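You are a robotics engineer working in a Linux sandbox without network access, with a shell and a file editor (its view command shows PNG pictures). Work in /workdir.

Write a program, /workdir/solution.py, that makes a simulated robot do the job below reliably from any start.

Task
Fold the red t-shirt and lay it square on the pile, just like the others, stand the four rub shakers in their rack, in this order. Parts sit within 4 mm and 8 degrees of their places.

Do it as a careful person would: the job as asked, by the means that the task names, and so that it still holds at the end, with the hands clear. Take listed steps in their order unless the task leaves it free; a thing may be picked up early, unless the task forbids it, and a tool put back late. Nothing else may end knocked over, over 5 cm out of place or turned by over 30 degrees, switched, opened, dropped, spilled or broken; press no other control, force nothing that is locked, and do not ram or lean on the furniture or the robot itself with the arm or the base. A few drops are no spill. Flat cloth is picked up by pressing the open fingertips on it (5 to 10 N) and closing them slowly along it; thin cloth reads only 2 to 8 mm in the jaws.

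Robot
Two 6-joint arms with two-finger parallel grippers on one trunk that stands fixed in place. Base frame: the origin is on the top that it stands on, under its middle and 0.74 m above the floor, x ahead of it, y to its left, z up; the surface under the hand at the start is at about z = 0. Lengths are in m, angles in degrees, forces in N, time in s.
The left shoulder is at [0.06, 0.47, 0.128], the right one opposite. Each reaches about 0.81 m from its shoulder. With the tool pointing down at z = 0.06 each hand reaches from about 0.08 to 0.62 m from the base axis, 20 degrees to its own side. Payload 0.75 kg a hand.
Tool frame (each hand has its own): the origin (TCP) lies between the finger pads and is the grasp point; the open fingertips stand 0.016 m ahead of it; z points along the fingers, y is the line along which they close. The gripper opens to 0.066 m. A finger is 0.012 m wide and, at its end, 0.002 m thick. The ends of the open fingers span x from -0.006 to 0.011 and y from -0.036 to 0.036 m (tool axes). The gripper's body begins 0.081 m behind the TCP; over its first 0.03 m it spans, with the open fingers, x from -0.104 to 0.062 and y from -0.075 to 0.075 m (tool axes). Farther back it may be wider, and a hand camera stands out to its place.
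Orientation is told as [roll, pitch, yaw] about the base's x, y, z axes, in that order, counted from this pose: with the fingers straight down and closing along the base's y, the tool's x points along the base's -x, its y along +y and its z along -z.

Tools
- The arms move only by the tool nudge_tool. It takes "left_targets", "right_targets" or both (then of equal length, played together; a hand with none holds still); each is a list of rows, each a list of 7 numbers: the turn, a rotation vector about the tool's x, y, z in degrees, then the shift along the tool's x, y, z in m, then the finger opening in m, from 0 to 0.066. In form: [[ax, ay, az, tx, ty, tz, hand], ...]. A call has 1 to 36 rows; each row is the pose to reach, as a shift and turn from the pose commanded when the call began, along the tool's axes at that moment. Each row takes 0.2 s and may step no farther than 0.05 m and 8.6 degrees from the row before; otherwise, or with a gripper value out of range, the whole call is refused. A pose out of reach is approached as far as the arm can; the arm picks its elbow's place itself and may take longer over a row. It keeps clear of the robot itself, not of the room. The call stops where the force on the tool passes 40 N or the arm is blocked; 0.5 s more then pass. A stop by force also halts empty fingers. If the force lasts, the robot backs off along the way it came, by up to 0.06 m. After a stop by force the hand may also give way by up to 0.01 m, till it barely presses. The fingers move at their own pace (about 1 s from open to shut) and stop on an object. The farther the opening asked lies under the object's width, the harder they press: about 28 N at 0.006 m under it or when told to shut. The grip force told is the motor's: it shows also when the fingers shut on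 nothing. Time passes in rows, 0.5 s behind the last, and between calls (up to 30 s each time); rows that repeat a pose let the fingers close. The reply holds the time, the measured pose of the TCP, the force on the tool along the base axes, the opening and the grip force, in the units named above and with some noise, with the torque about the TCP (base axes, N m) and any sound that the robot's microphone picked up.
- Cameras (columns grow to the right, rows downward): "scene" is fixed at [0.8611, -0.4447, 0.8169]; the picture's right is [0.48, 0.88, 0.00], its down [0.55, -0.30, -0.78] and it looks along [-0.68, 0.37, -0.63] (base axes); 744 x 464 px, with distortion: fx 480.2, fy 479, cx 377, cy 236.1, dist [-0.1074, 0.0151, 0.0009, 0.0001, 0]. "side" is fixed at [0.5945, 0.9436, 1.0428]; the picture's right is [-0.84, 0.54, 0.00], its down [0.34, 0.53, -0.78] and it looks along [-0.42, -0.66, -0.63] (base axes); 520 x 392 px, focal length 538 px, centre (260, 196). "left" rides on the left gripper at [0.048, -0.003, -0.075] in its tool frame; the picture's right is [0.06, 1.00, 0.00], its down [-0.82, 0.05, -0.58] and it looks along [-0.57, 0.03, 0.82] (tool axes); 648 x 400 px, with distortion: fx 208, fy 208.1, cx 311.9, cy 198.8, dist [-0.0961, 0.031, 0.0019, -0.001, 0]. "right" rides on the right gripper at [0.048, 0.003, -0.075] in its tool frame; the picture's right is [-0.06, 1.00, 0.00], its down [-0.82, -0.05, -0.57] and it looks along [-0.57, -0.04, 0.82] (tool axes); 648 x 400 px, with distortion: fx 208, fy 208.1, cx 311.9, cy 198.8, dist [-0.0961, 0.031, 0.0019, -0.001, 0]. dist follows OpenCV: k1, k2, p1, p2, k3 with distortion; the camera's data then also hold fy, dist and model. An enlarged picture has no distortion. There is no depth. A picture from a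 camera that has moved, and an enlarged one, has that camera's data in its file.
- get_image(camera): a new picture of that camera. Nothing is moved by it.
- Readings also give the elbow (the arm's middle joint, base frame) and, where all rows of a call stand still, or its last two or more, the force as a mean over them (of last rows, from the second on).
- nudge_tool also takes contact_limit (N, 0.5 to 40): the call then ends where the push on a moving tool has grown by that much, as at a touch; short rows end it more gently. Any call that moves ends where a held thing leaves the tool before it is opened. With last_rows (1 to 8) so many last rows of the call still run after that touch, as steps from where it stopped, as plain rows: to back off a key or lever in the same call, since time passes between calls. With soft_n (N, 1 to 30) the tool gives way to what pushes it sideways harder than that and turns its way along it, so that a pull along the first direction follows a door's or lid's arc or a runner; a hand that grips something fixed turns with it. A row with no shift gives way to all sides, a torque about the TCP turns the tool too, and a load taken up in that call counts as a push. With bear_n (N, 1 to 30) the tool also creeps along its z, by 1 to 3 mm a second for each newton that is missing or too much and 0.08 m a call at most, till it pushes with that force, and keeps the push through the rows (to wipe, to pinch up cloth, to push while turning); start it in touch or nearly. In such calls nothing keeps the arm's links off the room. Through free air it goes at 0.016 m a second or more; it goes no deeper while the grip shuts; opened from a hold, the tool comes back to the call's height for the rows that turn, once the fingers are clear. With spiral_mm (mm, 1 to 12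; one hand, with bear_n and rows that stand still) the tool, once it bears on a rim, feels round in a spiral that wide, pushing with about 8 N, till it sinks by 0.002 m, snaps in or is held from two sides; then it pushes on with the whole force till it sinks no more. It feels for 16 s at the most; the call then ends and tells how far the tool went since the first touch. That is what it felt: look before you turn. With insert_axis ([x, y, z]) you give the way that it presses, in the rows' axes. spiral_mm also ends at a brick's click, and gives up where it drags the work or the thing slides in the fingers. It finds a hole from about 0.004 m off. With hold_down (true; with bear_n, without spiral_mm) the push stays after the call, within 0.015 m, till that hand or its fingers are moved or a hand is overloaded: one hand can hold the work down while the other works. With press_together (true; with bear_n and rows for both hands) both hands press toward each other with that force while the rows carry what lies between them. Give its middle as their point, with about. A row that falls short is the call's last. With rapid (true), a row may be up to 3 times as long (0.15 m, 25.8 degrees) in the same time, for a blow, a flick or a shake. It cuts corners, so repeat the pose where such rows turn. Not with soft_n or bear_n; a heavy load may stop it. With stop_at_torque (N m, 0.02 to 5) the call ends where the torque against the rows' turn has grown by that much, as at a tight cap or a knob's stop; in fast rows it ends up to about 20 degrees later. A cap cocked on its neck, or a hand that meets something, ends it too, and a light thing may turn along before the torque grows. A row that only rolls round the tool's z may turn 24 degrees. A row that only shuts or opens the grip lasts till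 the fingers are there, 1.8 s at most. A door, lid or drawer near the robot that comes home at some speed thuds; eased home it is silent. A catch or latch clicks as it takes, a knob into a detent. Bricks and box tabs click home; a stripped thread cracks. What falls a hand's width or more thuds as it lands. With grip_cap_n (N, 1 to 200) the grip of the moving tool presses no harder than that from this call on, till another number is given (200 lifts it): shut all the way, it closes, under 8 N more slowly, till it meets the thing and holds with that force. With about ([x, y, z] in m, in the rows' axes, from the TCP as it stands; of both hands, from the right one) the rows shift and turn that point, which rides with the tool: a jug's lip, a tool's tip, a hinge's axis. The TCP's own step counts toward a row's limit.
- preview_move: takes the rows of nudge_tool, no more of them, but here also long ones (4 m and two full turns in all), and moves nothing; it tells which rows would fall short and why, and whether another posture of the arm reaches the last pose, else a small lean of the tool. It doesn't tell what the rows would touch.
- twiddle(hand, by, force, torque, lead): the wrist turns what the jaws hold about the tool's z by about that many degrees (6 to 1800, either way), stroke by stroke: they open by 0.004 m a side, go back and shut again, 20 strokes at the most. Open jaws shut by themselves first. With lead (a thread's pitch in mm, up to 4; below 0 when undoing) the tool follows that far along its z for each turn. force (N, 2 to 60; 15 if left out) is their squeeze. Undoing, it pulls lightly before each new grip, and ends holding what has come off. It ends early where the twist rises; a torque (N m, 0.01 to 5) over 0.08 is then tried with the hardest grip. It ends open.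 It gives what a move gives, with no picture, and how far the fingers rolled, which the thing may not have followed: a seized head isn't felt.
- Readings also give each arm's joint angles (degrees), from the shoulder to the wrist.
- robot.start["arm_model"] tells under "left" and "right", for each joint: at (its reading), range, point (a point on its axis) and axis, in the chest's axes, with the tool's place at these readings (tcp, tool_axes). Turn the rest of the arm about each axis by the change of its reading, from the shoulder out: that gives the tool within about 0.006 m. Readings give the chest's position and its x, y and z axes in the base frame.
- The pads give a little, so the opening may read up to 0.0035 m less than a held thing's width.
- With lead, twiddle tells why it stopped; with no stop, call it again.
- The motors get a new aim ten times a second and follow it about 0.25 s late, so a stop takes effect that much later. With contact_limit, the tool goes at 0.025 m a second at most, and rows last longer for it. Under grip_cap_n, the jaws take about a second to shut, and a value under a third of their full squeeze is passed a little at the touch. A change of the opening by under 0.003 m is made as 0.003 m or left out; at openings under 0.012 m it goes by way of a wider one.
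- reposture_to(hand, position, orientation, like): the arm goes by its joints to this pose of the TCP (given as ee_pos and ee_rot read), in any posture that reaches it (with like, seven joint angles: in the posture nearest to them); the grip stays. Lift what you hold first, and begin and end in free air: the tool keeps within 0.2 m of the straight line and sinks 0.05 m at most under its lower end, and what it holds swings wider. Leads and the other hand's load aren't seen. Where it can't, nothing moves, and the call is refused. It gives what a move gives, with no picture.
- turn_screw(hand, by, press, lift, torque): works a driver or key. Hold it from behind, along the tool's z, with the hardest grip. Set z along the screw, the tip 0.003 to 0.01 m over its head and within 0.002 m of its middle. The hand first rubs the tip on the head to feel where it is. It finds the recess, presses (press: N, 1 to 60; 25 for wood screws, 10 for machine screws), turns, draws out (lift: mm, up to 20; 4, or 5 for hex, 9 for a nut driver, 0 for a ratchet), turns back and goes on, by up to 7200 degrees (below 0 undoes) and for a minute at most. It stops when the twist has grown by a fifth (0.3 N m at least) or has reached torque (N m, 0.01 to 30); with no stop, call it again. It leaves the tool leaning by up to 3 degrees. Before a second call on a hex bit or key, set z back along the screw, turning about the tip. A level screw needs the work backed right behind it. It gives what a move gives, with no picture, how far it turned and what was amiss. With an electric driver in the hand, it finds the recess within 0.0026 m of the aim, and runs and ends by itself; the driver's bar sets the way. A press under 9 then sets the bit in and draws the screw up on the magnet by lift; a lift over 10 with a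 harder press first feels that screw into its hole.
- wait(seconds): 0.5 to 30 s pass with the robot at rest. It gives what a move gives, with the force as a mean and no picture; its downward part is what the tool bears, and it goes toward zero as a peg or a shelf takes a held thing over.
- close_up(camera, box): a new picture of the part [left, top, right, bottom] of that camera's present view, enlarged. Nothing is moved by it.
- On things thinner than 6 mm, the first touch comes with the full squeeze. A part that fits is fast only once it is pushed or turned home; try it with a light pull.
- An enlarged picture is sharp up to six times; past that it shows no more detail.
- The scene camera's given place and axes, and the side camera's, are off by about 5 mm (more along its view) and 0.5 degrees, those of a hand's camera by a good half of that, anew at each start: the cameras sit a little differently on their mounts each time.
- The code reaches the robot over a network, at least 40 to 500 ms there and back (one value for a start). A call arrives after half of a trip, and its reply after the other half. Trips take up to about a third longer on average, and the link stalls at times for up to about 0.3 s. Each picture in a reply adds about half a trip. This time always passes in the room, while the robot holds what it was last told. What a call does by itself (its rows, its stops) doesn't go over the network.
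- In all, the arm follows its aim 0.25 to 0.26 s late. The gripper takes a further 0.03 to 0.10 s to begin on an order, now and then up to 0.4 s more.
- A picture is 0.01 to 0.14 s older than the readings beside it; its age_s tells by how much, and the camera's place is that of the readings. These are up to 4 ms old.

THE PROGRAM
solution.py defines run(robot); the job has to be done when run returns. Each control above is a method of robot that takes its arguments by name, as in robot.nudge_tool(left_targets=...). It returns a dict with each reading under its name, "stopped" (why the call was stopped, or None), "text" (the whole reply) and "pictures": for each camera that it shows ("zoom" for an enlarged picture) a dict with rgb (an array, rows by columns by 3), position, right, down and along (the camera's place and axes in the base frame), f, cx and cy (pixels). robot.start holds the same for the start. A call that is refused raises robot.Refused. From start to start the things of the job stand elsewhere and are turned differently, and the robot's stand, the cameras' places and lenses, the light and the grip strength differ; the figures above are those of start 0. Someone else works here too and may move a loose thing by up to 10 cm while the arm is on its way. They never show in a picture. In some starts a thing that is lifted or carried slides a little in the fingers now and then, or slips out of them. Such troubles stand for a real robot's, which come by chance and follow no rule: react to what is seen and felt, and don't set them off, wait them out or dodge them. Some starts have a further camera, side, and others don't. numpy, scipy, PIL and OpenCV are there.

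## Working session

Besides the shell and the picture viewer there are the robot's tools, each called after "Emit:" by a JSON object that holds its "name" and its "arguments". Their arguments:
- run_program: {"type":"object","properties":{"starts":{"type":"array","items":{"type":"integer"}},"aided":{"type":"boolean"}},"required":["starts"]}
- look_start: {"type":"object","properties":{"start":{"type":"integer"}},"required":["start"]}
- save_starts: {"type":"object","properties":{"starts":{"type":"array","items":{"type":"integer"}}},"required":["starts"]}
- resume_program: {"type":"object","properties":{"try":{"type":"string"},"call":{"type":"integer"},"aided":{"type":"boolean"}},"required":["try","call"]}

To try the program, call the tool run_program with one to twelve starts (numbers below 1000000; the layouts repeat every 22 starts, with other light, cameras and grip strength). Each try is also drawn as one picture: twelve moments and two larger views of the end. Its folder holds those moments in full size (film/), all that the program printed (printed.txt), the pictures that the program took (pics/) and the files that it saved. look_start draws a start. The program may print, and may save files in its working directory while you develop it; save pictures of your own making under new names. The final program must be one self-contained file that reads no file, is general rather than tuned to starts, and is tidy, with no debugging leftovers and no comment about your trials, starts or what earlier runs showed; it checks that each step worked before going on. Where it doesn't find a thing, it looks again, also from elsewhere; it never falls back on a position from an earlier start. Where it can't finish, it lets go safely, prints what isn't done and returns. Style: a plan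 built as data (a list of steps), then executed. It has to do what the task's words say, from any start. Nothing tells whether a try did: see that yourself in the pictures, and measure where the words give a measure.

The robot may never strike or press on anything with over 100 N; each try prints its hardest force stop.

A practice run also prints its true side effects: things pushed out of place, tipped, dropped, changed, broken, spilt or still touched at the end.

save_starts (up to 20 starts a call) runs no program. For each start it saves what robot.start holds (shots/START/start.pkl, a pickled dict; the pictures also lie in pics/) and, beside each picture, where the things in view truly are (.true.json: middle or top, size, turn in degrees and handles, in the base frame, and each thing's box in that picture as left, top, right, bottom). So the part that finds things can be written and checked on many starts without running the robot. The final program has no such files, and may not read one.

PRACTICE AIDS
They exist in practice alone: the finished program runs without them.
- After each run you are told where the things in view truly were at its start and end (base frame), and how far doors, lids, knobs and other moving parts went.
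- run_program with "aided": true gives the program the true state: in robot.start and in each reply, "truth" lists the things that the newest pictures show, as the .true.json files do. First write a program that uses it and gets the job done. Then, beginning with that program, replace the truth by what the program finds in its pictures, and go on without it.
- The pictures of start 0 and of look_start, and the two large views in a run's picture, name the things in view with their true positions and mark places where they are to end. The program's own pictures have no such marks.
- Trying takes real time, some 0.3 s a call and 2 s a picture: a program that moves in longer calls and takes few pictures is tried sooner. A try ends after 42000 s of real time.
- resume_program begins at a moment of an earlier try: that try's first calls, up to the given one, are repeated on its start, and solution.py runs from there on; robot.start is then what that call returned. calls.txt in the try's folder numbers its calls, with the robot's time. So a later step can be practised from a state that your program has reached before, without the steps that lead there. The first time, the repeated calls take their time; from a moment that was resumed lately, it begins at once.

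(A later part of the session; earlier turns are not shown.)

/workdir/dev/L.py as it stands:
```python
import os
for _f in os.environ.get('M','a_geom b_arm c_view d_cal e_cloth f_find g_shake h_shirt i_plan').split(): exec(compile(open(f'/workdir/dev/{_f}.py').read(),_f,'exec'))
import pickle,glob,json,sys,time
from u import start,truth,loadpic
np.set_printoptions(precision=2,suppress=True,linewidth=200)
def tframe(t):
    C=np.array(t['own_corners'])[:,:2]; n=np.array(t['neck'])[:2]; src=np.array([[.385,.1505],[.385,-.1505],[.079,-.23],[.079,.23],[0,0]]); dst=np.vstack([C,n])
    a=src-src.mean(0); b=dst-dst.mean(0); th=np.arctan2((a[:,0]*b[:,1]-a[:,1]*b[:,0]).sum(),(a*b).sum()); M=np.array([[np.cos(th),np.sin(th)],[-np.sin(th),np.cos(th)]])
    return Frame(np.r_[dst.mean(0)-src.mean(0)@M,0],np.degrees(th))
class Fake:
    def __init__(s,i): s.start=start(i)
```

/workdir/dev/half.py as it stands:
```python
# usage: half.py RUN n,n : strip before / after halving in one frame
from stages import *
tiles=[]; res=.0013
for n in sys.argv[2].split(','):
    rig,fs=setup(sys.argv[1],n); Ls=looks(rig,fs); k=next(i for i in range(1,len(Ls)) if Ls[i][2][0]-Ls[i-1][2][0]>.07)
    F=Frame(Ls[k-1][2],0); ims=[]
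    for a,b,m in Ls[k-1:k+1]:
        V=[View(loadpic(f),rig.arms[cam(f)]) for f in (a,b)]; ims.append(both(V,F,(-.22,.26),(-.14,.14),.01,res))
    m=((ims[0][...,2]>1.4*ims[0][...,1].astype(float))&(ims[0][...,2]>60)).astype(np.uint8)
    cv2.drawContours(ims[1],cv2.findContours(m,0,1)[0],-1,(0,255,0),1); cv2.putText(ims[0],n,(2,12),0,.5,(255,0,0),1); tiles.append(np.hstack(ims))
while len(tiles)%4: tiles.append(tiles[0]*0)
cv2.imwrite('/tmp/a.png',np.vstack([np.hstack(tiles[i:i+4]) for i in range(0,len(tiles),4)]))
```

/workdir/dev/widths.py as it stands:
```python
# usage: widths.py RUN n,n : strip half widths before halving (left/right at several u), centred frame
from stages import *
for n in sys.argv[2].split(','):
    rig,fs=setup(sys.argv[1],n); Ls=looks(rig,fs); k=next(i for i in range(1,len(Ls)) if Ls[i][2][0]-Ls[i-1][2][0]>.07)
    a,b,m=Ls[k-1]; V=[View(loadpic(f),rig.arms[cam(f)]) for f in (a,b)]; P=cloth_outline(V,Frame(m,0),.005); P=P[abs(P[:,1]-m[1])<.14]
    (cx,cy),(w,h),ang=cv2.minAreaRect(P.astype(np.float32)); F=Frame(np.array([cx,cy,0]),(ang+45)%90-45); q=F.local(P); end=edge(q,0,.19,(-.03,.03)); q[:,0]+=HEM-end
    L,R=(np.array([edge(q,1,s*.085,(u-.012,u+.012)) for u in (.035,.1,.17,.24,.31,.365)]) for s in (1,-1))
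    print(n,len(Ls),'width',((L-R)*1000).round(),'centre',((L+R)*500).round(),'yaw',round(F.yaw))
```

Emit:
{"name": "run_program", "arguments": {"starts": [52,53,54,55,56,57,58,59,60,61,62,63]}}

```text
start 52: the program ran to its end; ended at 568 s after 374 calls; force stops 0; side effects: none; picture: runs/024_start52/film.png
truly, at the start (base frame, m): red t-shirt middle [0.305, -0.1, 0.002], its own corners (two of the hem, then the upper outer ends) [[0.505, 0.057, 0.002], [0.515, -0.244, 0.003], [0.212, -0.334, 0.003], [0.196, 0.126, 0.003]], the middle of its top edge [0.125, -0.107, 0.002], 100% lying open; rub shaker middle [0.234, -0.536, 0.046], turned -170.0 degrees; rub shaker middle [0.194, -0.377, 0.046], turned 82.0 degrees; rub shaker middle [0.047, 0.167, 0.046], turned -93.0 degrees; rub shaker middle [0.196, 0.349, 0.046], turned 159.0 degrees; folded red t-shirt middle [0.391, 0.302, 0.051], turned 97.0 degrees; folded red t-shirt middle [0.397, 0.3, 0.03], turned 98.0 degrees; folded red t-shirt middle [0.39, 0.305, 0.01], turned 96.0 degrees; display rack middle [0.36, -0.445, 0.014], turned 90.0 degrees
truly, at the end (base frame, m): red t-shirt middle [0.415, 0.31, 0.074], its own corners (two of the hem, then the upper outer ends) [[0.339, 0.278, 0.07], [0.342, 0.331, 0.07], [0.367, 0.383, 0.077], [0.409, 0.258, 0.07]], the middle of its top edge [0.32, 0.279, 0.065], 30% lying open; rub shaker middle [0.397, -0.484, 0.058], turned -155.0 degrees; rub shaker middle [0.317, -0.484, 0.058], turned 44.0 degrees; rub shaker middle [0.398, -0.406, 0.058], turned -92.0 degrees; rub shaker middle [0.318, -0.403, 0.058], turned 99.0 degrees; display rack middle [0.358, -0.444, 0.014], turned 90.0 degrees; folded red t-shirt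 middle [0.402, 0.308, 0.051], turned 100.0 degrees; folded red t-shirt middle [0.408, 0.306, 0.03], turned 102.0 degrees; folded red t-shirt middle [0.401, 0.307, 0.01], turned 100.0 degrees

start 53: the program ran to its end; ended at 635 s after 389 calls; force stops 0; side effects: none; picture: runs/024_start53/film.png
truly, at the start (base frame, m): red t-shirt middle [0.287, 0.048, 0.002], its own corners (two of the hem, then the upper outer ends) [[0.484, 0.209, 0.002], [0.5, -0.091, 0.002], [0.199, -0.188, 0.003], [0.174, 0.272, 0.003]], the middle of its top edge [0.107, 0.038, 0.002], 100% lying open; rub shaker middle [0.239, -0.361, 0.046], turned 12.0 degrees; rub shaker middle [0.135, -0.26, 0.046], turned 161.0 degrees; rub shaker middle [0.024, 0.311, 0.046], turned 152.0 degrees; rub shaker middle [0.326, 0.245, 0.046], turned -52.0 degrees; display rack middle [0.36, -0.295, 0.014], turned 90.0 degrees; folded red t-shirt middle [0.394, 0.425, 0.051], turned 91.0 degrees; folded red t-shirt middle [0.399, 0.424, 0.03], turned 92.0 degrees; folded red t-shirt middle [0.393, 0.43, 0.01], turned 89.0 degrees
truly, at the end (base frame, m): red t-shirt middle [0.411, 0.429, 0.073], its own corners (two of the hem, then the upper outer ends) [[0.353, 0.399, 0.07], [0.328, 0.441, 0.072], [0.364, 0.504, 0.064], [0.382, 0.452, 0.07]], the middle of its top edge [0.312, 0.419, 0.066], 29% lying open; rub shaker middle [0.316, -0.338, 0.058], turned 9.0 degrees; rub shaker middle [0.396, -0.337, 0.058], turned 113.0 degrees; rub shaker middle [0.395, -0.258, 0.058], turned 165.0 degrees; rub shaker middle [0.315, -0.258, 0.058], turned -108.0 degrees; folded red t-shirt middle [0.4, 0.423, 0.051], turned 93.0 degrees; folded red t-shirt middle [0.406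, 0.421, 0.03], turned 94.0 degrees; folded red t-shirt middle [0.399, 0.42, 0.01], turned 94.0 degrees; display rack middle [0.356, -0.297, 0.014], turned 90.0 degrees

start 54: the program ran to its end; ended at 662 s after 430 calls; force stops 0; side effects: none; picture: runs/024_start54/film.png
truly, at the start (base frame, m): red t-shirt middle [0.305, -0.05, 0.002], its own corners (two of the hem, then the upper outer ends) [[0.505, 0.107, 0.002], [0.515, -0.194, 0.003], [0.212, -0.284, 0.003], [0.196, 0.176, 0.003]], the middle of its top edge [0.125, -0.057, 0.002], 100% lying open; rub shaker middle [0.17, -0.343, 0.046], turned 8.0 degrees; rub shaker middle [0.23, -0.533, 0.046], turned -8.0 degrees; rub shaker middle [0.06, 0.234, 0.046], turned 178.0 degrees; rub shaker middle [0.137, 0.217, 0.046], turned -145.0 degrees; display rack middle [0.36, -0.395, 0.014], turned 90.0 degrees; folded red t-shirt middle [0.377, 0.261, 0.051], turned 89.0 degrees; folded red t-shirt middle [0.382, 0.261, 0.03], turned 90.0 degrees; folded red t-shirt middle [0.376, 0.267, 0.01], turned 88.0 degrees
truly, at the end (base frame, m): red t-shirt middle [0.395, 0.243, 0.072], its own corners (two of the hem, then the upper outer ends) [[0.322, 0.218, 0.07], [0.31, 0.262, 0.07], [0.369, 0.218, 0.068], [0.361, 0.256, 0.071]], the middle of its top edge [0.296, 0.249, 0.064], 30% lying open; rub shaker middle [0.314, -0.436, 0.058], turned -35.0 degrees; rub shaker middle [0.394, -0.436, 0.058], turned 17.0 degrees; rub shaker middle [0.315, -0.356, 0.058], turned -172.0 degrees; rub shaker middle [0.395, -0.357, 0.058], turned -139.0 degrees; display rack middle [0.356, -0.396, 0.014], turned 89.0 degrees; folded red t-shirt middle [0.382, 0.238, 0.051], turned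 94.0 degrees; folded red t-shirt middle [0.388, 0.235, 0.03], turned 95.0 degrees; folded red t-shirt middle [0.381, 0.24, 0.01], turned 93.0 degrees
a shaker has slid in the fingers; taking it anew

start 55: the program ran to its end; ended at 560 s after 372 calls; force stops 0; side effects: none; picture: runs/024_start55/film.png
truly, at the start (base frame, m): red t-shirt middle [0.322, 0.047, 0.002], its own corners (two of the hem, then the upper outer ends) [[0.516, 0.212, 0.002], [0.538, -0.089, 0.002], [0.238, -0.19, 0.003], [0.205, 0.269, 0.003]], the middle of its top edge [0.143, 0.033, 0.002], 100% lying open; rub shaker middle [0.223, -0.428, 0.046], turned 159.0 degrees; rub shaker middle [0.187, -0.272, 0.046], turned -45.0 degrees; rub shaker middle [0.103, 0.311, 0.046], turned 71.0 degrees; rub shaker middle [0.185, 0.342, 0.046], turned -56.0 degrees; display rack middle [0.36, -0.295, 0.014], turned 90.0 degrees; folded red t-shirt middle [0.385, 0.394, 0.051], turned 101.0 degrees; folded red t-shirt middle [0.392, 0.392, 0.03], turned 103.0 degrees; folded red t-shirt middle [0.384, 0.396, 0.01], turned 100.0 degrees
truly, at the end (base frame, m): red t-shirt middle [0.397, 0.406, 0.074], its own corners (two of the hem, then the upper outer ends) [[0.317, 0.36, 0.071], [0.306, 0.422, 0.08], [0.363, 0.466, 0.073], [0.349, 0.399, 0.066]], the middle of its top edge [0.306, 0.393, 0.07], 29% lying open; rub shaker middle [0.398, -0.335, 0.058], turned 165.0 degrees; rub shaker middle [0.318, -0.335, 0.058], turned -73.0 degrees; rub shaker middle [0.4, -0.254, 0.058], turned 77.0 degrees; rub shaker middle [0.318, -0.256, 0.058], turned -119.0 degrees; folded red t-shirt middle [0.385, 0.402, 0.051], turned 99.0 degrees; folded red t-shirt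 middle [0.391, 0.4, 0.03], turned 101.0 degrees; folded red t-shirt middle [0.385, 0.4, 0.01], turned 99.0 degrees; display rack middle [0.36, -0.295, 0.014], turned 90.0 degrees

start 56: the program ran to its end; ended at 529 s after 379 calls; force stops 0; side effects: none; picture: runs/024_start56/film.png
truly, at the start (base frame, m): red t-shirt middle [0.25, -0.054, 0.002], its own corners (two of the hem, then the upper outer ends) [[0.456, 0.096, 0.002], [0.455, -0.205, 0.003], [0.147, -0.282, 0.003], [0.15, 0.177, 0.003]], the middle of its top edge [0.07, -0.054, 0.002], 100% lying open; rub shaker middle [0.202, -0.437, 0.046], turned 94.0 degrees; rub shaker middle [0.105, -0.219, 0.047], turned -83.0 degrees; rub shaker middle [0.186, 0.237, 0.046], turned 40.0 degrees; rub shaker middle [0.089, 0.309, 0.046], turned 3.0 degrees; folded red t-shirt middle [0.379, 0.289, 0.051], turned 98.0 degrees; display rack middle [0.36, -0.395, 0.014], turned 90.0 degrees; folded red t-shirt middle [0.385, 0.286, 0.03], turned 99.0 degrees; folded red t-shirt middle [0.378, 0.291, 0.01], turned 96.0 degrees
truly, at the end (base frame, m): red t-shirt middle [0.399, 0.305, 0.073], its own corners (two of the hem, then the upper outer ends) [[0.338, 0.281, 0.07], [0.327, 0.303, 0.073], [0.353, 0.397, 0.057], [0.354, 0.313, 0.07]], the middle of its top edge [0.302, 0.282, 0.063], 30% lying open; rub shaker middle [0.397, -0.436, 0.058], turned 68.0 degrees; rub shaker middle [0.317, -0.436, 0.058], turned -153.0 degrees; rub shaker middle [0.316, -0.357, 0.058], turned -3.0 degrees; rub shaker middle [0.396, -0.357, 0.058], turned 1.0 degrees; display rack middle [0.357, -0.396, 0.014], turned 90.0 degrees; folded red t-shirt middle [0.391, 0.305, 0.051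], turned 99.0 degrees; folded red t-shirt middle [0.397, 0.302, 0.03], turned 101.0 degrees; folded red t-shirt middle [0.391, 0.302, 0.01], turned 99.0 degrees

start 57: the program ran to its end; ended at 462 s after 333 calls; force stops 0; side effects: none; picture: runs/024_start57/film.png
truly, at the start (base frame, m): red t-shirt middle [0.305, 0.05, 0.002], its own corners (two of the hem, then the upper outer ends) [[0.505, 0.207, 0.002], [0.515, -0.094, 0.003], [0.212, -0.184, 0.003], [0.196, 0.276, 0.003]], the middle of its top edge [0.125, 0.043, 0.002], 100% lying open; rub shaker middle [0.159, -0.35, 0.046], turned 138.0 degrees; rub shaker middle [0.108, -0.192, 0.046], turned -15.0 degrees; rub shaker middle [0.322, 0.53, 0.046], turned -139.0 degrees; rub shaker middle [0.082, 0.305, 0.046], turned -93.0 degrees; folded red t-shirt middle [0.401, 0.364, 0.051], turned 91.0 degrees; display rack middle [0.36, -0.295, 0.014], turned 90.0 degrees; folded red t-shirt middle [0.407, 0.363, 0.03], turned 92.0 degrees; folded red t-shirt middle [0.4, 0.369, 0.01], turned 89.0 degrees
truly, at the end (base frame, m): red t-shirt middle [0.417, 0.367, 0.074], its own corners (two of the hem, then the upper outer ends) [[0.341, 0.339, 0.071], [0.335, 0.383, 0.074], [0.395, 0.436, 0.072], [0.368, 0.383, 0.082]], the middle of its top edge [0.322, 0.351, 0.065], 27% lying open; rub shaker middle [0.397, -0.333, 0.058], turned 110.0 degrees; rub shaker middle [0.317, -0.334, 0.058], turned -68.0 degrees; rub shaker middle [0.315, -0.255, 0.058], turned 71.0 degrees; rub shaker middle [0.395, -0.254, 0.058], turned -74.0 degrees; folded red t-shirt middle [0.404, 0.369, 0.051], turned 97.0 degrees; folded red t-shirt middle [0.409, 0.367, 0.03], turned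 99.0 degrees; folded red t-shirt middle [0.403, 0.367, 0.01], turned 97.0 degrees; display rack middle [0.357, -0.294, 0.014], turned 90.0 degrees

start 58: the program ran to its end; ended at 535 s after 360 calls; force stops 0; side effects: none; picture: runs/024_start58/film.png
truly, at the start (base frame, m): red t-shirt middle [0.305, -0.05, 0.002], its own corners (two of the hem, then the upper outer ends) [[0.505, 0.108, 0.002], [0.515, -0.194, 0.003], [0.212, -0.284, 0.003], [0.196, 0.176, 0.003]], the middle of its top edge [0.125, -0.056, 0.002], 100% lying open; rub shaker middle [0.232, -0.478, 0.046], turned 170.0 degrees; rub shaker middle [0.157, -0.369, 0.046], turned -166.0 degrees; rub shaker middle [0.212, 0.449, 0.046], turned 123.0 degrees; rub shaker middle [0.121, 0.278, 0.046], turned -7.0 degrees; display rack middle [0.36, -0.395, 0.014], turned 90.0 degrees; folded red t-shirt middle [0.404, 0.277, 0.051], turned 92.0 degrees; folded red t-shirt middle [0.409, 0.275, 0.03], turned 93.0 degrees; folded red t-shirt middle [0.403, 0.282, 0.01], turned 90.0 degrees
truly, at the end (base frame, m): red t-shirt middle [0.428, 0.283, 0.074], its own corners (two of the hem, then the upper outer ends) [[0.35, 0.256, 0.071], [0.35, 0.301, 0.073], [0.385, 0.334, 0.071], [0.418, 0.232, 0.07]], the middle of its top edge [0.33, 0.286, 0.063], 30% lying open; rub shaker middle [0.395, -0.435, 0.058], turned 170.0 degrees; rub shaker middle [0.316, -0.434, 0.058], turned 157.0 degrees; rub shaker middle [0.316, -0.355, 0.058], turned 89.0 degrees; rub shaker middle [0.396, -0.355, 0.058], turned -32.0 degrees; display rack middle [0.357, -0.395, 0.014], turned 90.0 degrees; folded red t-shirt middle [0.419, 0.284, 0.051], turned 94.0 degrees; folded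 red t-shirt middle [0.425, 0.282, 0.03], turned 95.0 degrees; folded red t-shirt middle [0.418, 0.284, 0.01], turned 93.0 degrees

start 59: the program ran to its end; ended at 528 s after 395 calls; force stops 0; side effects: none; picture: runs/024_start59/film.png
truly, at the start (base frame, m): red t-shirt middle [0.305, 0.05, 0.002], its own corners (two of the hem, then the upper outer ends) [[0.505, 0.207, 0.002], [0.515, -0.094, 0.003], [0.212, -0.184, 0.003], [0.196, 0.276, 0.003]], the middle of its top edge [0.125, 0.043, 0.002], 100% lying open; rub shaker middle [0.221, -0.342, 0.046], turned 5.0 degrees; rub shaker middle [0.133, -0.249, 0.046], turned -148.0 degrees; rub shaker middle [0.204, 0.322, 0.046], turned 81.0 degrees; rub shaker middle [0.232, 0.501, 0.046], turned 19.0 degrees; display rack middle [0.36, -0.295, 0.014], turned 90.0 degrees; folded red t-shirt middle [0.397, 0.41, 0.051], turned 86.0 degrees; folded red t-shirt middle [0.403, 0.41, 0.03], turned 87.0 degrees; folded red t-shirt middle [0.398, 0.416, 0.01], turned 85.0 degrees
truly, at the end (base frame, m): red t-shirt middle [0.412, 0.434, 0.072], its own corners (two of the hem, then the upper outer ends) [[0.347, 0.404, 0.073], [0.341, 0.434, 0.072], [0.356, 0.418, 0.072], [0.364, 0.445, 0.075]], the middle of its top edge [0.313, 0.429, 0.063], 30% lying open; rub shaker middle [0.398, -0.336, 0.058], turned -11.0 degrees; rub shaker middle [0.318, -0.337, 0.058], turned 167.0 degrees; rub shaker middle [0.319, -0.256, 0.058], turned 12.0 degrees; rub shaker middle [0.398, -0.257, 0.058], turned -85.0 degrees; folded red t-shirt middle [0.404, 0.425, 0.051], turned 100.0 degrees; folded red t-shirt middle [0.41, 0.423, 0.03], turned 101.0 degrees; folded red t-shirt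 middle [0.404, 0.423, 0.01], turned 100.0 degrees; display rack middle [0.359, -0.296, 0.014], turned 90.0 degrees

start 60: the program ran to its end; ended at 483 s after 361 calls; force stops 0; side effects: none; picture: runs/024_start60/film.png
truly, at the start (base frame, m): red t-shirt middle [0.305, -0.05, 0.002], its own corners (two of the hem, then the upper outer ends) [[0.505, 0.107, 0.002], [0.515, -0.194, 0.003], [0.212, -0.284, 0.003], [0.196, 0.176, 0.003]], the middle of its top edge [0.125, -0.057, 0.002], 100% lying open; rub shaker middle [0.397, -0.524, 0.046], turned 91.0 degrees; rub shaker middle [0.113, -0.26, 0.046], turned -47.0 degrees; rub shaker middle [0.061, 0.276, 0.046], turned 166.0 degrees; rub shaker middle [0.18, 0.357, 0.046], turned -170.0 degrees; display rack middle [0.36, -0.395, 0.014], turned 90.0 degrees; folded red t-shirt middle [0.373, 0.321, 0.051], turned 89.0 degrees; folded red t-shirt middle [0.378, 0.321, 0.03], turned 91.0 degrees; folded red t-shirt middle [0.372, 0.327, 0.01], turned 88.0 degrees
truly, at the end (base frame, m): red t-shirt middle [0.383, 0.327, 0.074], its own corners (two of the hem, then the upper outer ends) [[0.327, 0.292, 0.075], [0.299, 0.331, 0.072], [0.33, 0.335, 0.068], [0.369, 0.242, 0.075]], the middle of its top edge [0.284, 0.309, 0.062], 29% lying open; rub shaker middle [0.317, -0.437, 0.058], turned 136.0 degrees; rub shaker middle [0.398, -0.435, 0.058], turned -94.0 degrees; rub shaker middle [0.397, -0.357, 0.058], turned 158.0 degrees; rub shaker middle [0.317, -0.356, 0.058], turned 162.0 degrees; folded red t-shirt middle [0.379, 0.329, 0.051], turned 103.0 degrees; display rack middle [0.358, -0.396, 0.014], turned 90.0 degrees; folded red t-shirt middle [0.385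, 0.327, 0.03], turned 104.0 degrees; folded red t-shirt middle [0.378, 0.326, 0.01], turned 103.0 degrees

start 61: the program ran to its end; ended at 551 s after 410 calls; force stops 0; side effects: none; picture: runs/024_start61/film.png
truly, at the start (base frame, m): red t-shirt middle [0.275, -0.052, 0.002], its own corners (two of the hem, then the upper outer ends) [[0.478, 0.102, 0.002], [0.483, -0.199, 0.003], [0.178, -0.284, 0.003], [0.17, 0.176, 0.003]], the middle of its top edge [0.095, -0.055, 0.002], 100% lying open; rub shaker middle [0.228, -0.348, 0.046], turned -76.0 degrees; rub shaker middle [0.108, -0.318, 0.046], turned 121.0 degrees; rub shaker middle [0.117, 0.21, 0.046], turned -90.0 degrees; rub shaker middle [0.207, 0.338, 0.046], turned -19.0 degrees; display rack middle [0.36, -0.395, 0.014], turned 90.0 degrees; folded red t-shirt middle [0.401, 0.294, 0.051], turned 100.0 degrees; folded red t-shirt middle [0.407, 0.292, 0.03], turned 101.0 degrees; folded red t-shirt middle [0.399, 0.296, 0.01], turned 99.0 degrees
truly, at the end (base frame, m): red t-shirt middle [0.43, 0.302, 0.073], its own corners (two of the hem, then the upper outer ends) [[0.356, 0.283, 0.07], [0.352, 0.321, 0.071], [0.381, 0.353, 0.072], [0.398, 0.31, 0.069]], the middle of its top edge [0.334, 0.292, 0.063], 29% lying open; rub shaker middle [0.317, -0.437, 0.058], turned -106.0 degrees; rub shaker middle [0.398, -0.437, 0.058], turned 51.0 degrees; rub shaker middle [0.398, -0.357, 0.058], turned -112.0 degrees; rub shaker middle [0.319, -0.356, 0.058], turned -80.0 degrees; display rack middle [0.358, -0.396, 0.014], turned 90.0 degrees; folded red t-shirt middle [0.422, 0.301, 0.051], turned 93.0 degrees; folded red t-shirt middle [0.428, 0.296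, 0.03], turned 95.0 degrees; folded red t-shirt middle [0.421, 0.298, 0.01], turned 93.0 degrees

start 62: the program ran to its end; ended at 500 s after 384 calls; force stops 0; side effects: none; picture: runs/024_start62/film.png
truly, at the start (base frame, m): red t-shirt middle [0.276, -0.057, 0.002], its own corners (two of the hem, then the upper outer ends) [[0.476, 0.1, 0.002], [0.486, -0.201, 0.003], [0.183, -0.291, 0.003], [0.168, 0.17, 0.003]], the middle of its top edge [0.096, -0.063, 0.002], 100% lying open; rub shaker middle [0.137, -0.35, 0.046], turned 130.0 degrees; rub shaker middle [0.25, -0.544, 0.046], turned -95.0 degrees; rub shaker middle [0.113, 0.246, 0.046], turned -54.0 degrees; rub shaker middle [-0.007, 0.289, 0.046], turned 51.0 degrees; folded red t-shirt middle [0.339, 0.263, 0.051], turned 86.0 degrees; folded red t-shirt middle [0.345, 0.263, 0.03], turned 87.0 degrees; folded red t-shirt middle [0.339, 0.269, 0.01], turned 84.0 degrees; display rack middle [0.31, -0.395, 0.014], turned 90.0 degrees
truly, at the end (base frame, m): red t-shirt middle [0.361, 0.279, 0.072], its own corners (two of the hem, then the upper outer ends) [[0.295, 0.23, 0.07], [0.282, 0.285, 0.072], [0.32, 0.31, 0.07], [0.333, 0.324, 0.081]], the middle of its top edge [0.263, 0.299, 0.062], 29% lying open; rub shaker middle [0.268, -0.436, 0.058], turned 83.0 degrees; rub shaker middle [0.348, -0.435, 0.058], turned -75.0 degrees; rub shaker middle [0.268, -0.356, 0.058], turned -74.0 degrees; rub shaker middle [0.349, -0.357, 0.058], turned 69.0 degrees; display rack middle [0.309, -0.395, 0.014], turned 90.0 degrees; folded red t-shirt middle [0.362, 0.272, 0.051], turned 91.0 degrees; folded red t-shirt middle [0.367, 0.271, 0.03], turned 92.0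 degrees; folded red t-shirt middle [0.36, 0.273, 0.01], turned 90.0 degrees
a shaker has slid in the fingers; taking it anew

start 63: the program ran to its end; ended at 559 s after 391 calls; force stops 0; side effects: none; picture: runs/024_start63/film.png
truly, at the start (base frame, m): red t-shirt middle [0.27, 0.044, 0.002], its own corners (two of the hem, then the upper outer ends) [[0.465, 0.208, 0.002], [0.485, -0.093, 0.002], [0.185, -0.193, 0.003], [0.154, 0.267, 0.003]], the middle of its top edge [0.091, 0.032, 0.002], 100% lying open; rub shaker middle [0.209, -0.367, 0.046], turned 169.0 degrees; rub shaker middle [0.208, -0.271, 0.046], turned 74.0 degrees; rub shaker middle [0.086, 0.314, 0.046], turned -86.0 degrees; rub shaker middle [0.226, 0.466, 0.046], turned 28.0 degrees; display rack middle [0.36, -0.295, 0.014], turned 90.0 degrees; folded red t-shirt middle [0.412, 0.427, 0.051], turned 91.0 degrees; folded red t-shirt middle [0.417, 0.427, 0.03], turned 92.0 degrees; folded red t-shirt middle [0.411, 0.433, 0.01], turned 89.0 degrees
truly, at the end (base frame, m): red t-shirt middle [0.424, 0.435, 0.072], its own corners (two of the hem, then the upper outer ends) [[0.353, 0.403, 0.07], [0.35, 0.441, 0.072], [0.366, 0.428, 0.067], [0.376, 0.458, 0.075]], the middle of its top edge [0.325, 0.441, 0.063], 31% lying open; rub shaker middle [0.398, -0.335, 0.058], turned 176.0 degrees; rub shaker middle [0.318, -0.335, 0.058], turned 59.0 degrees; rub shaker middle [0.398, -0.254, 0.058], turned -109.0 degrees; rub shaker middle [0.318, -0.256, 0.058], turned -40.0 degrees; folded red t-shirt middle [0.418, 0.435, 0.051], turned 89.0 degrees; folded red t-shirt middle [0.423, 0.436, 0.03], turned 90.0 degrees; folded red t-shirt middle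 [0.416, 0.437, 0.01], turned 90.0 degrees; display rack middle [0.359, -0.295, 0.014], turned 90.0 degrees
a shaker has slid in the fingers; taking it anew
```

Emit:
{"name": "save_starts", "arguments": {"starts": [52,53,54,55,56,57,58,59,60,61,62,63]}}

```text
shots/52: start.pkl, pics/000_scene.true.json, pics/000_right.true.json, pics/000_left.true.json, pics/000_side.true.json
shots/53: start.pkl, pics/000_scene.true.json, pics/000_right.true.json, pics/000_left.true.json, pics/000_side.true.json
shots/54: start.pkl, pics/000_scene.true.json, pics/000_right.true.json, pics/000_left.true.json, pics/000_side.true.json
shots/55: start.pkl, pics/000_scene.true.json, pics/000_right.true.json, pics/000_left.true.json, pics/000_side.true.json
shots/56: start.pkl, pics/000_scene.true.json, pics/000_right.true.json, pics/000_left.true.json, pics/000_side.true.json
shots/57: start.pkl, pics/000_scene.true.json, pics/000_right.true.json, pics/000_left.true.json, pics/000_side.true.json
shots/58: start.pkl, pics/000_scene.true.json, pics/000_right.true.json, pics/000_left.true.json, pics/000_side.true.json
shots/59: start.pkl, pics/000_scene.true.json, pics/000_right.true.json, pics/000_left.true.json, pics/000_side.true.json
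shots/60: start.pkl, pics/000_scene.true.json, pics/000_right.true.json, pics/000_left.true.json, pics/000_side.true.json
shots/61: start.pkl, pics/000_scene.true.json, pics/000_right.true.json, pics/000_left.true.json, pics/000_side.true.json
shots/62: start.pkl, pics/000_scene.true.json, pics/000_right.true.json, pics/000_left.true.json, pics/000_side.true.json
shots/63: start.pkl, pics/000_scene.true.json, pics/000_right.true.json, pics/000_left.true.json, pics/000_side.true.json
```

```bash
cd /workdir/dev; mkdir -p v24; cp [a-i]_*.py v24/; python3 -W ignore neat.py 024 52:402,308,100 53:400,423,93 54:382,238,94 55:385,402,99 56:391,305,99 57:404,369,97 58:419,284,94 59:404,425,100 60:379,329,103 61:422,301,93 62:362,272,91 63:418,435,89
```

```text
52 250_left.png beyond slab (collar,right,fold,left) mm [ 3. -2.  2.  7.]
53 253_left.png beyond slab (collar,right,fold,left) mm [14.  4. -9. 10.]
54 271_left.png beyond slab (collar,right,fold,left) mm [-0.  3. -3. 17.]
55 251_left.png beyond slab (collar,right,fold,left) mm [-11.  15.  11.   3.]
56 254_left.png beyond slab (collar,right,fold,left) mm [ 2. 11.  2.  8.]
57 206_left.png beyond slab (collar,right,fold,left) mm [-4.  8.  2. -3.]
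58 230_left.png beyond slab (collar,right,fold,left) mm [ 3. 15. -3. 11.]
59 266_left.png beyond slab (collar,right,fold,left) mm [ 8. -5. -3. 14.]
60 232_left.png beyond slab (collar,right,fold,left) mm [ 9.  4. -2. -1.]
61 291_left.png beyond slab (collar,right,fold,left) mm [ 5. 13. -3.  3.]
62 260_left.png beyond slab (collar,right,fold,left) mm [ 17.   2. -13.  14.]
63 242_left.png beyond slab (collar,right,fold,left) mm [ 8.  4. -1. 14.]
```

View /tmp/a.png

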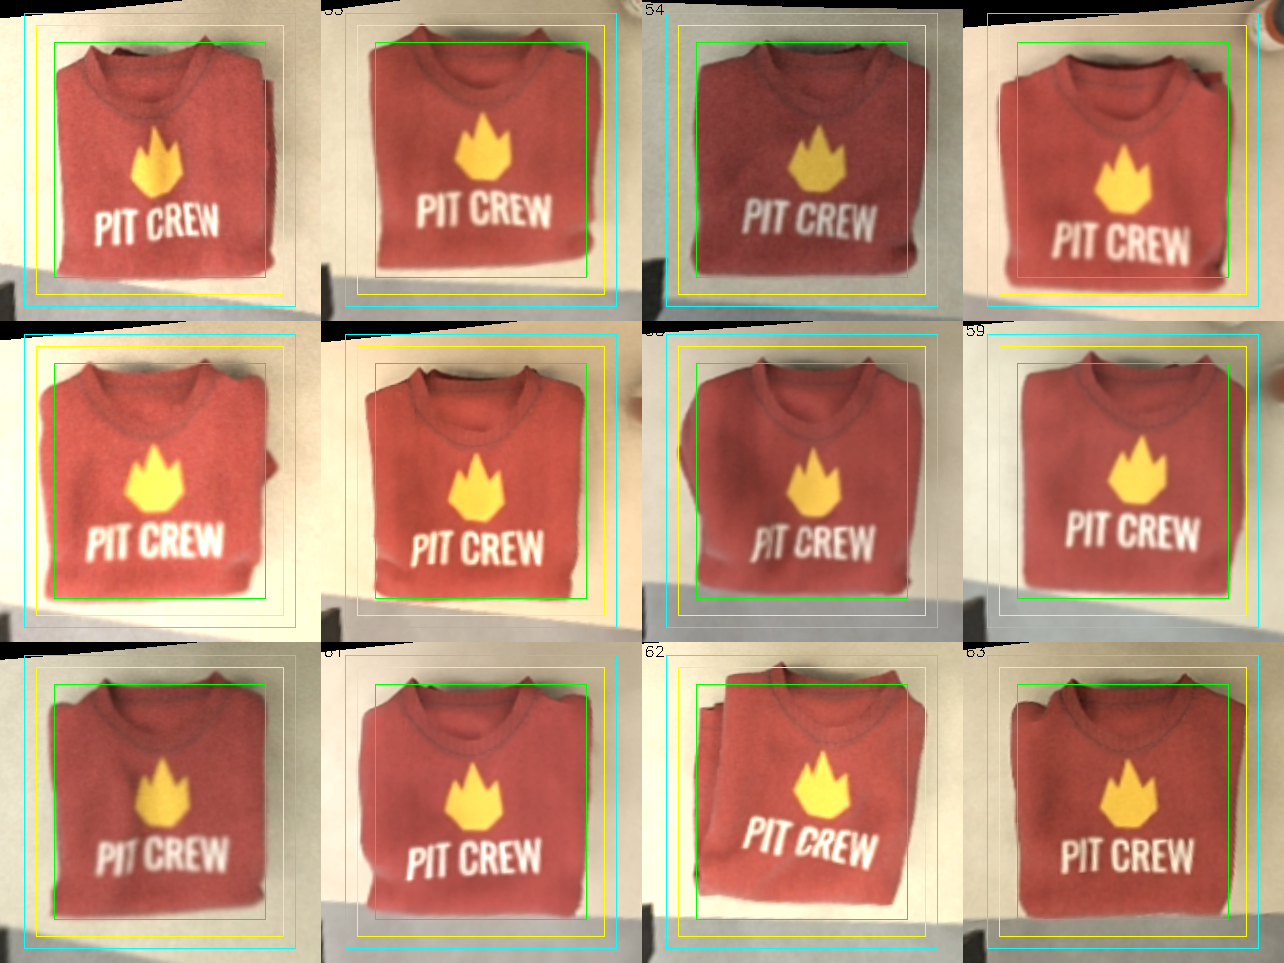

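```bash
cd /workdir/dev; python3 -W ignore stages.py 024 62,58,56 .0015; python3 -W ignore widths.py 024 52,53,54,55,56,57,58,59,60,61,62,63;  ls ../runs/024_start62/pics/*.png | sed 's/.*\///' | awk -F_ '$1>=90 && $1<=232' | tr '\n' ' '
```

```text
62 ['097', '112', '128', '131', '147', '163', '166', '183', '186', '199', '215']
58 ['074', '091', '107', '110', '125', '141', '144', '162', '165', '178', '194']
56 ['094', '111', '129', '132', '147', '165', '168', '186', '189', '202', '218']
52 11 width [184. 180. 181. 175. 164. 159.] centre [-3.  0.  0.  0. -2. -5.] yaw 5
53 11 width [182. 188. 180. 177. 167. 163.] centre [ 5.  6.  0.  1.  0. -2.] yaw 5
54 11 width [183. 184. 180. 174. 164. 158.] centre [-1.  1.  1.  1.  3.  4.] yaw 5
55 11 width [179. 188. 178. 173. 166. 162.] centre [2. 6. 2. 3. 3. 2.] yaw 6
56 11 width [186. 176. 174. 171. 165. 154.] centre [ 1. -1.  0. -0. -3. -3.] yaw 4
57 11 width [177. 169. 166. 163. 157. 152.] centre [ 6.  6.  1.  1.  0. -1.] yaw 4
58 11 width [183. 191. 177. 174. 165. 163.] centre [ 2.  5. -0. -0.  1.  1.] yaw 3
59 12 width [178. 174. 175. 164. 156. 148.] centre [ 5.  0.  2. -1. -2. -2.] yaw 6
60 11 width [183. 191. 181. 177. 171. 162.] centre [ 4.  5. -1. -1. -1. -0.] yaw 4
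61 12 width [188. 190. 178. 174. 171. 166.] centre [-3.  3. -1.  1.  2. -0.] yaw 2
62 11 width [177. 174. 182. 168. 162. 156.] centre [5. 2. 7. 4. 3. 2.] yaw 1
63 11 width [187. 176. 175. 171. 163. 158.] centre [-3. -1. -0.  2.  3.  5.] yaw 8
094_right.png 097_left.png 098_right.png 099_scene.png 101_scene.png 112_left.png 113_right.png 114_scene.png 116_scene.png 128_left.png 129_right.png 131_left.png 132_right.png 133_scene.png 135_scene.png 147_left.png 148_right.png 150_scene.png 152_scene.png 163_left.png 164_right.png 166_left.png 167_right.png 168_scene.png 170_scene.png 183_left.png 184_right.png 186_left.png 187_right.png 189_scene.png 191_scene.png 199_left.png 200_right.png 203_left.png 204_scene.png 206_scene.png 212_left.png 215_left.png 216_right.png 217_scene.png 219_scene.png 230_left.png 232_left.png 
```

View /tmp/a.png

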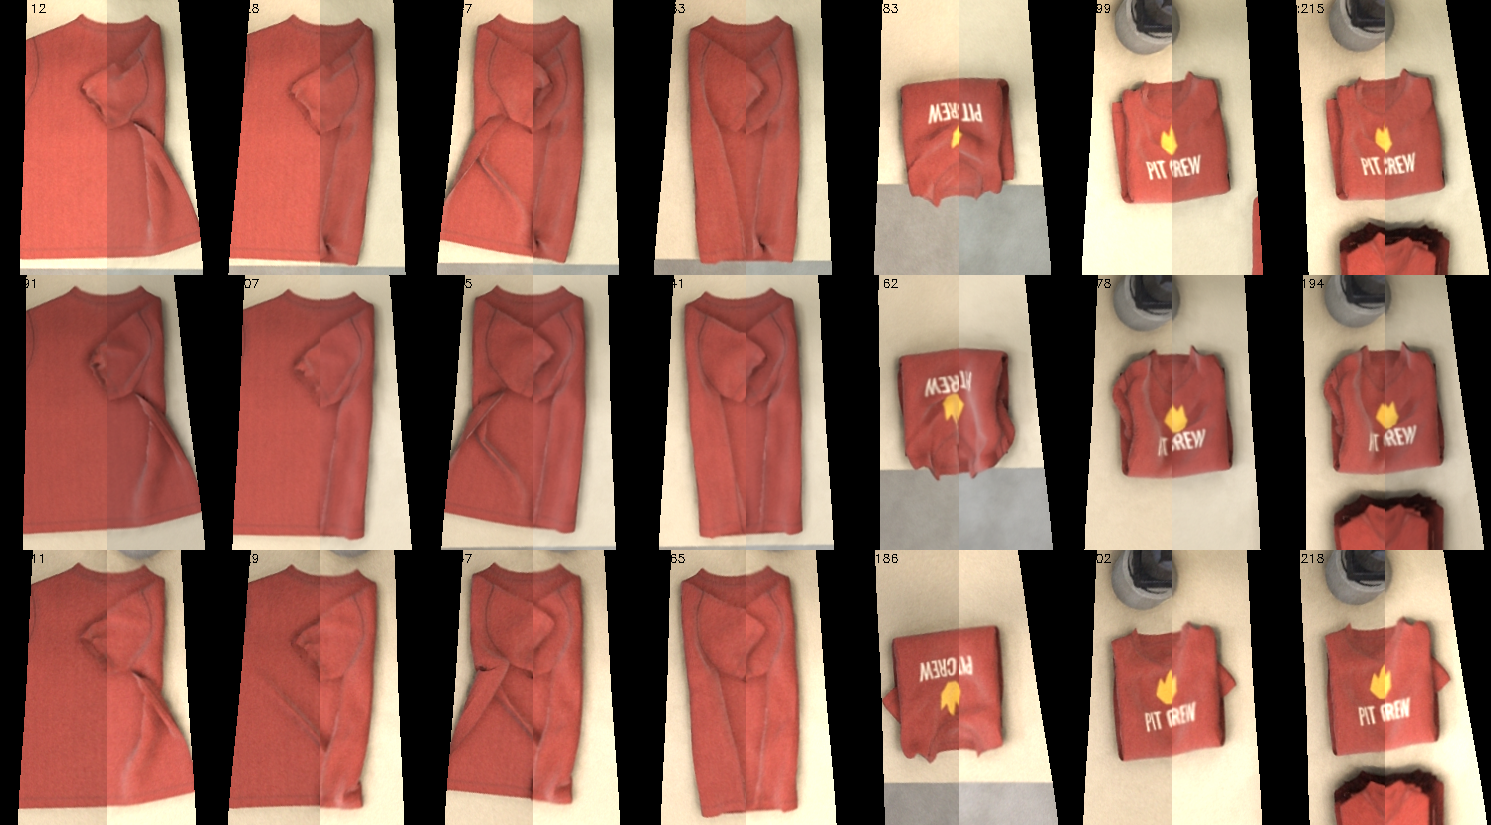

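```bash
cd /workdir/dev; python3 -W ignore half.py 024 52,53,54,55,56,57,58,59,60,61,62,63; python3 -c "
import cv2; im=cv2.imread('/tmp/a.png'); H=im.shape[0]//3
cv2.imwrite('/tmp/a.png',__import__('numpy').vstack([im[i*H+130:(i+1)*H] for i in range(3)]))"; cat t6.py | head -40; awk '$1>150 && $1<175' ../runs/024_start62/calls.txt | tr '\n' ';'
```

```text
"kinematic dry run of the whole plan with ideal perception; prints worst hand clearance from shakers"
from fake import *
os.chdir('/workdir/dev'); src=''.join(open(f).read() for f in sorted(glob.glob('[a-i]_*.py')))
for i in map(int,sys.argv[1:]):
    g={'__name__':'__main__'}; exec(compile(src,'sol','exec'),g); T=truth(i); F=g['Frame']; r=Sim(i); W=dict(filled=[],step='',sh=None); worst={}
    class V0:
        def __init__(s,p,arm=None): s.told=pose(p['position'],np.array([p['right'],p['down'],p['along']]).T); s.arm=arm
        red=brown=cloth=table=lambda s:np.zeros((9,9),bool)
    g['View']=V0; sf=tframe([t for t in T if t['name']=='red t-shirt'][0]); p=max([t for t in T if t['name'].startswith('folded')],key=lambda t:t['centre'][2]); k=[t for t in T if t['name']=='display rack'][0]
    g['spot']=lambda v,c,cs,*a:F(sf.origin,sf.yaw) if len(cs)>20 else F(at_height(k['centre'],0),0)
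    g['calibrate']=lambda a,v,f:(f,[1,1]); g['spot_pile']=lambda v:F(at_height(p['centre'],0),p['yaw']-90); g['track']=lambda f,*a:f
    g['spot_shakers']=lambda *a:[g['Shaker'](np.array(t['centre']),Z) for t in T if t['name']=='rub shaker']
    g['fit_rack']=lambda v,f:f; g['Table'].rack_has_moved=lambda *a:False; g['cap_cover']=lambda *a:1; g['flame_in']=lambda *a:np.zeros(2)
    g['fit_shaker']=lambda v,s,h=0,height_spread=None:s if height_spread is None or any(gap(s.centre,q)<.01 for q in W['filled']) else None
    def dense(C): return np.vstack([np.linspace(a,b,int(np.linalg.norm(a-b)/.004)+2) for a,b in zip(C,np.roll(C,-1,0))])
    def outline(views,mid,h,hidden=None,ground=None):
        s=W.get('shirt')
        if hidden is None: return mid.world(dense(PACKAGE))[:,:2]
        if s.halved: return s.frame.world(dense(rectangle(.19,.175)))[:,:2]
        P=dense(PATTERN)
        for hand,side in SIDE.items():
            n=W.get(hand,0); v=P[:,1]*side
            if n: P[:,1]=side*np.minimum(v,np.where(n==1,np.interp(P[:,0],[.2,.34,.386],[.085,.14,.09]),.085))
        return s.frame.world(P)[:,:2]
    g['cloth_outline']=outline
    def pre(c,name,f):
        old=getattr(c,name) if not isinstance(c,dict) else c[name]
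        def new(*a,**k): f(*a); return old(*a,**k)
        c.__setitem__(name,new) if isinstance(c,dict) else setattr(c,name,new)
    pre(g['ShirtWork'],'find',lambda s:W.update(shirt=s)); pre(g['ShirtWork'],'fold_side',lambda s,h:W.update({h:W.get(h,0)+1}))
    pre(g['ShakerWork'],'_insert',lambda s,h,seat:W['filled'].append(seat[:3,3])); pre(g['ShakerWork'],'_fetch',lambda s,h,sh,f:(W.update(sh=sh),W.setdefault('moves',[]).append((W['step'][10:22],h[0],sh.centre[:2].round(2).tolist()))))
    pre(g,'execute',lambda st:(W.update(step=st.name,sh=None),setattr(r,'held',.045 if 'shakers' in st.name else .003)))
    pre(g['PileWork'],'is_home',lambda s:W.setdefault('push',[]).append([*(1000*s.home.local(s.table.pile.origin)).round(),round(s.table.pile.yaw-s.home.yaw)]))
    pre(g,'steer',lambda *a:a[-1]==16 and print('TOP'))
    old=r.nudge_tool
    def nt(**k):
        n=len(r.tr); o=old(**k); s=W.get('shirt')
        if s and s.table.rack and s.table.loose:
            ob=s.table.obstacles(W['sh']); ob=ob[(ob[:,2]==SHAKER_RADIUS)|(ob[:,3]==RACK_TOP)|(ob[:,3]>.15)]
            for t in r.tr[n:]:
151 184.1 s nudge_tool;152 184.8 s nudge_tool;153 186.0 s nudge_tool;154 187.4 s nudge_tool;155 189.6 s nudge_tool;156 190.6 s nudge_tool;157 196.8 s nudge_tool;158 198.0 s nudge_tool;159 199.4 s nudge_tool;160 201.4 s nudge_tool;161 201.5 s get_image;162 201.6 s get_image;163 202.5 s nudge_tool;164 202.6 s get_image;165 202.7 s get_image;166 206.2 s nudge_tool;167 206.3 s get_image;168 211.6 s nudge_tool;169 211.7 s get_image;170 212.9 s nudge_tool;171 214.2 s nudge_tool;172 220.2 s nudge_tool;173 222.7 s nudge_tool;174 223.7 s nudge_tool;
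```

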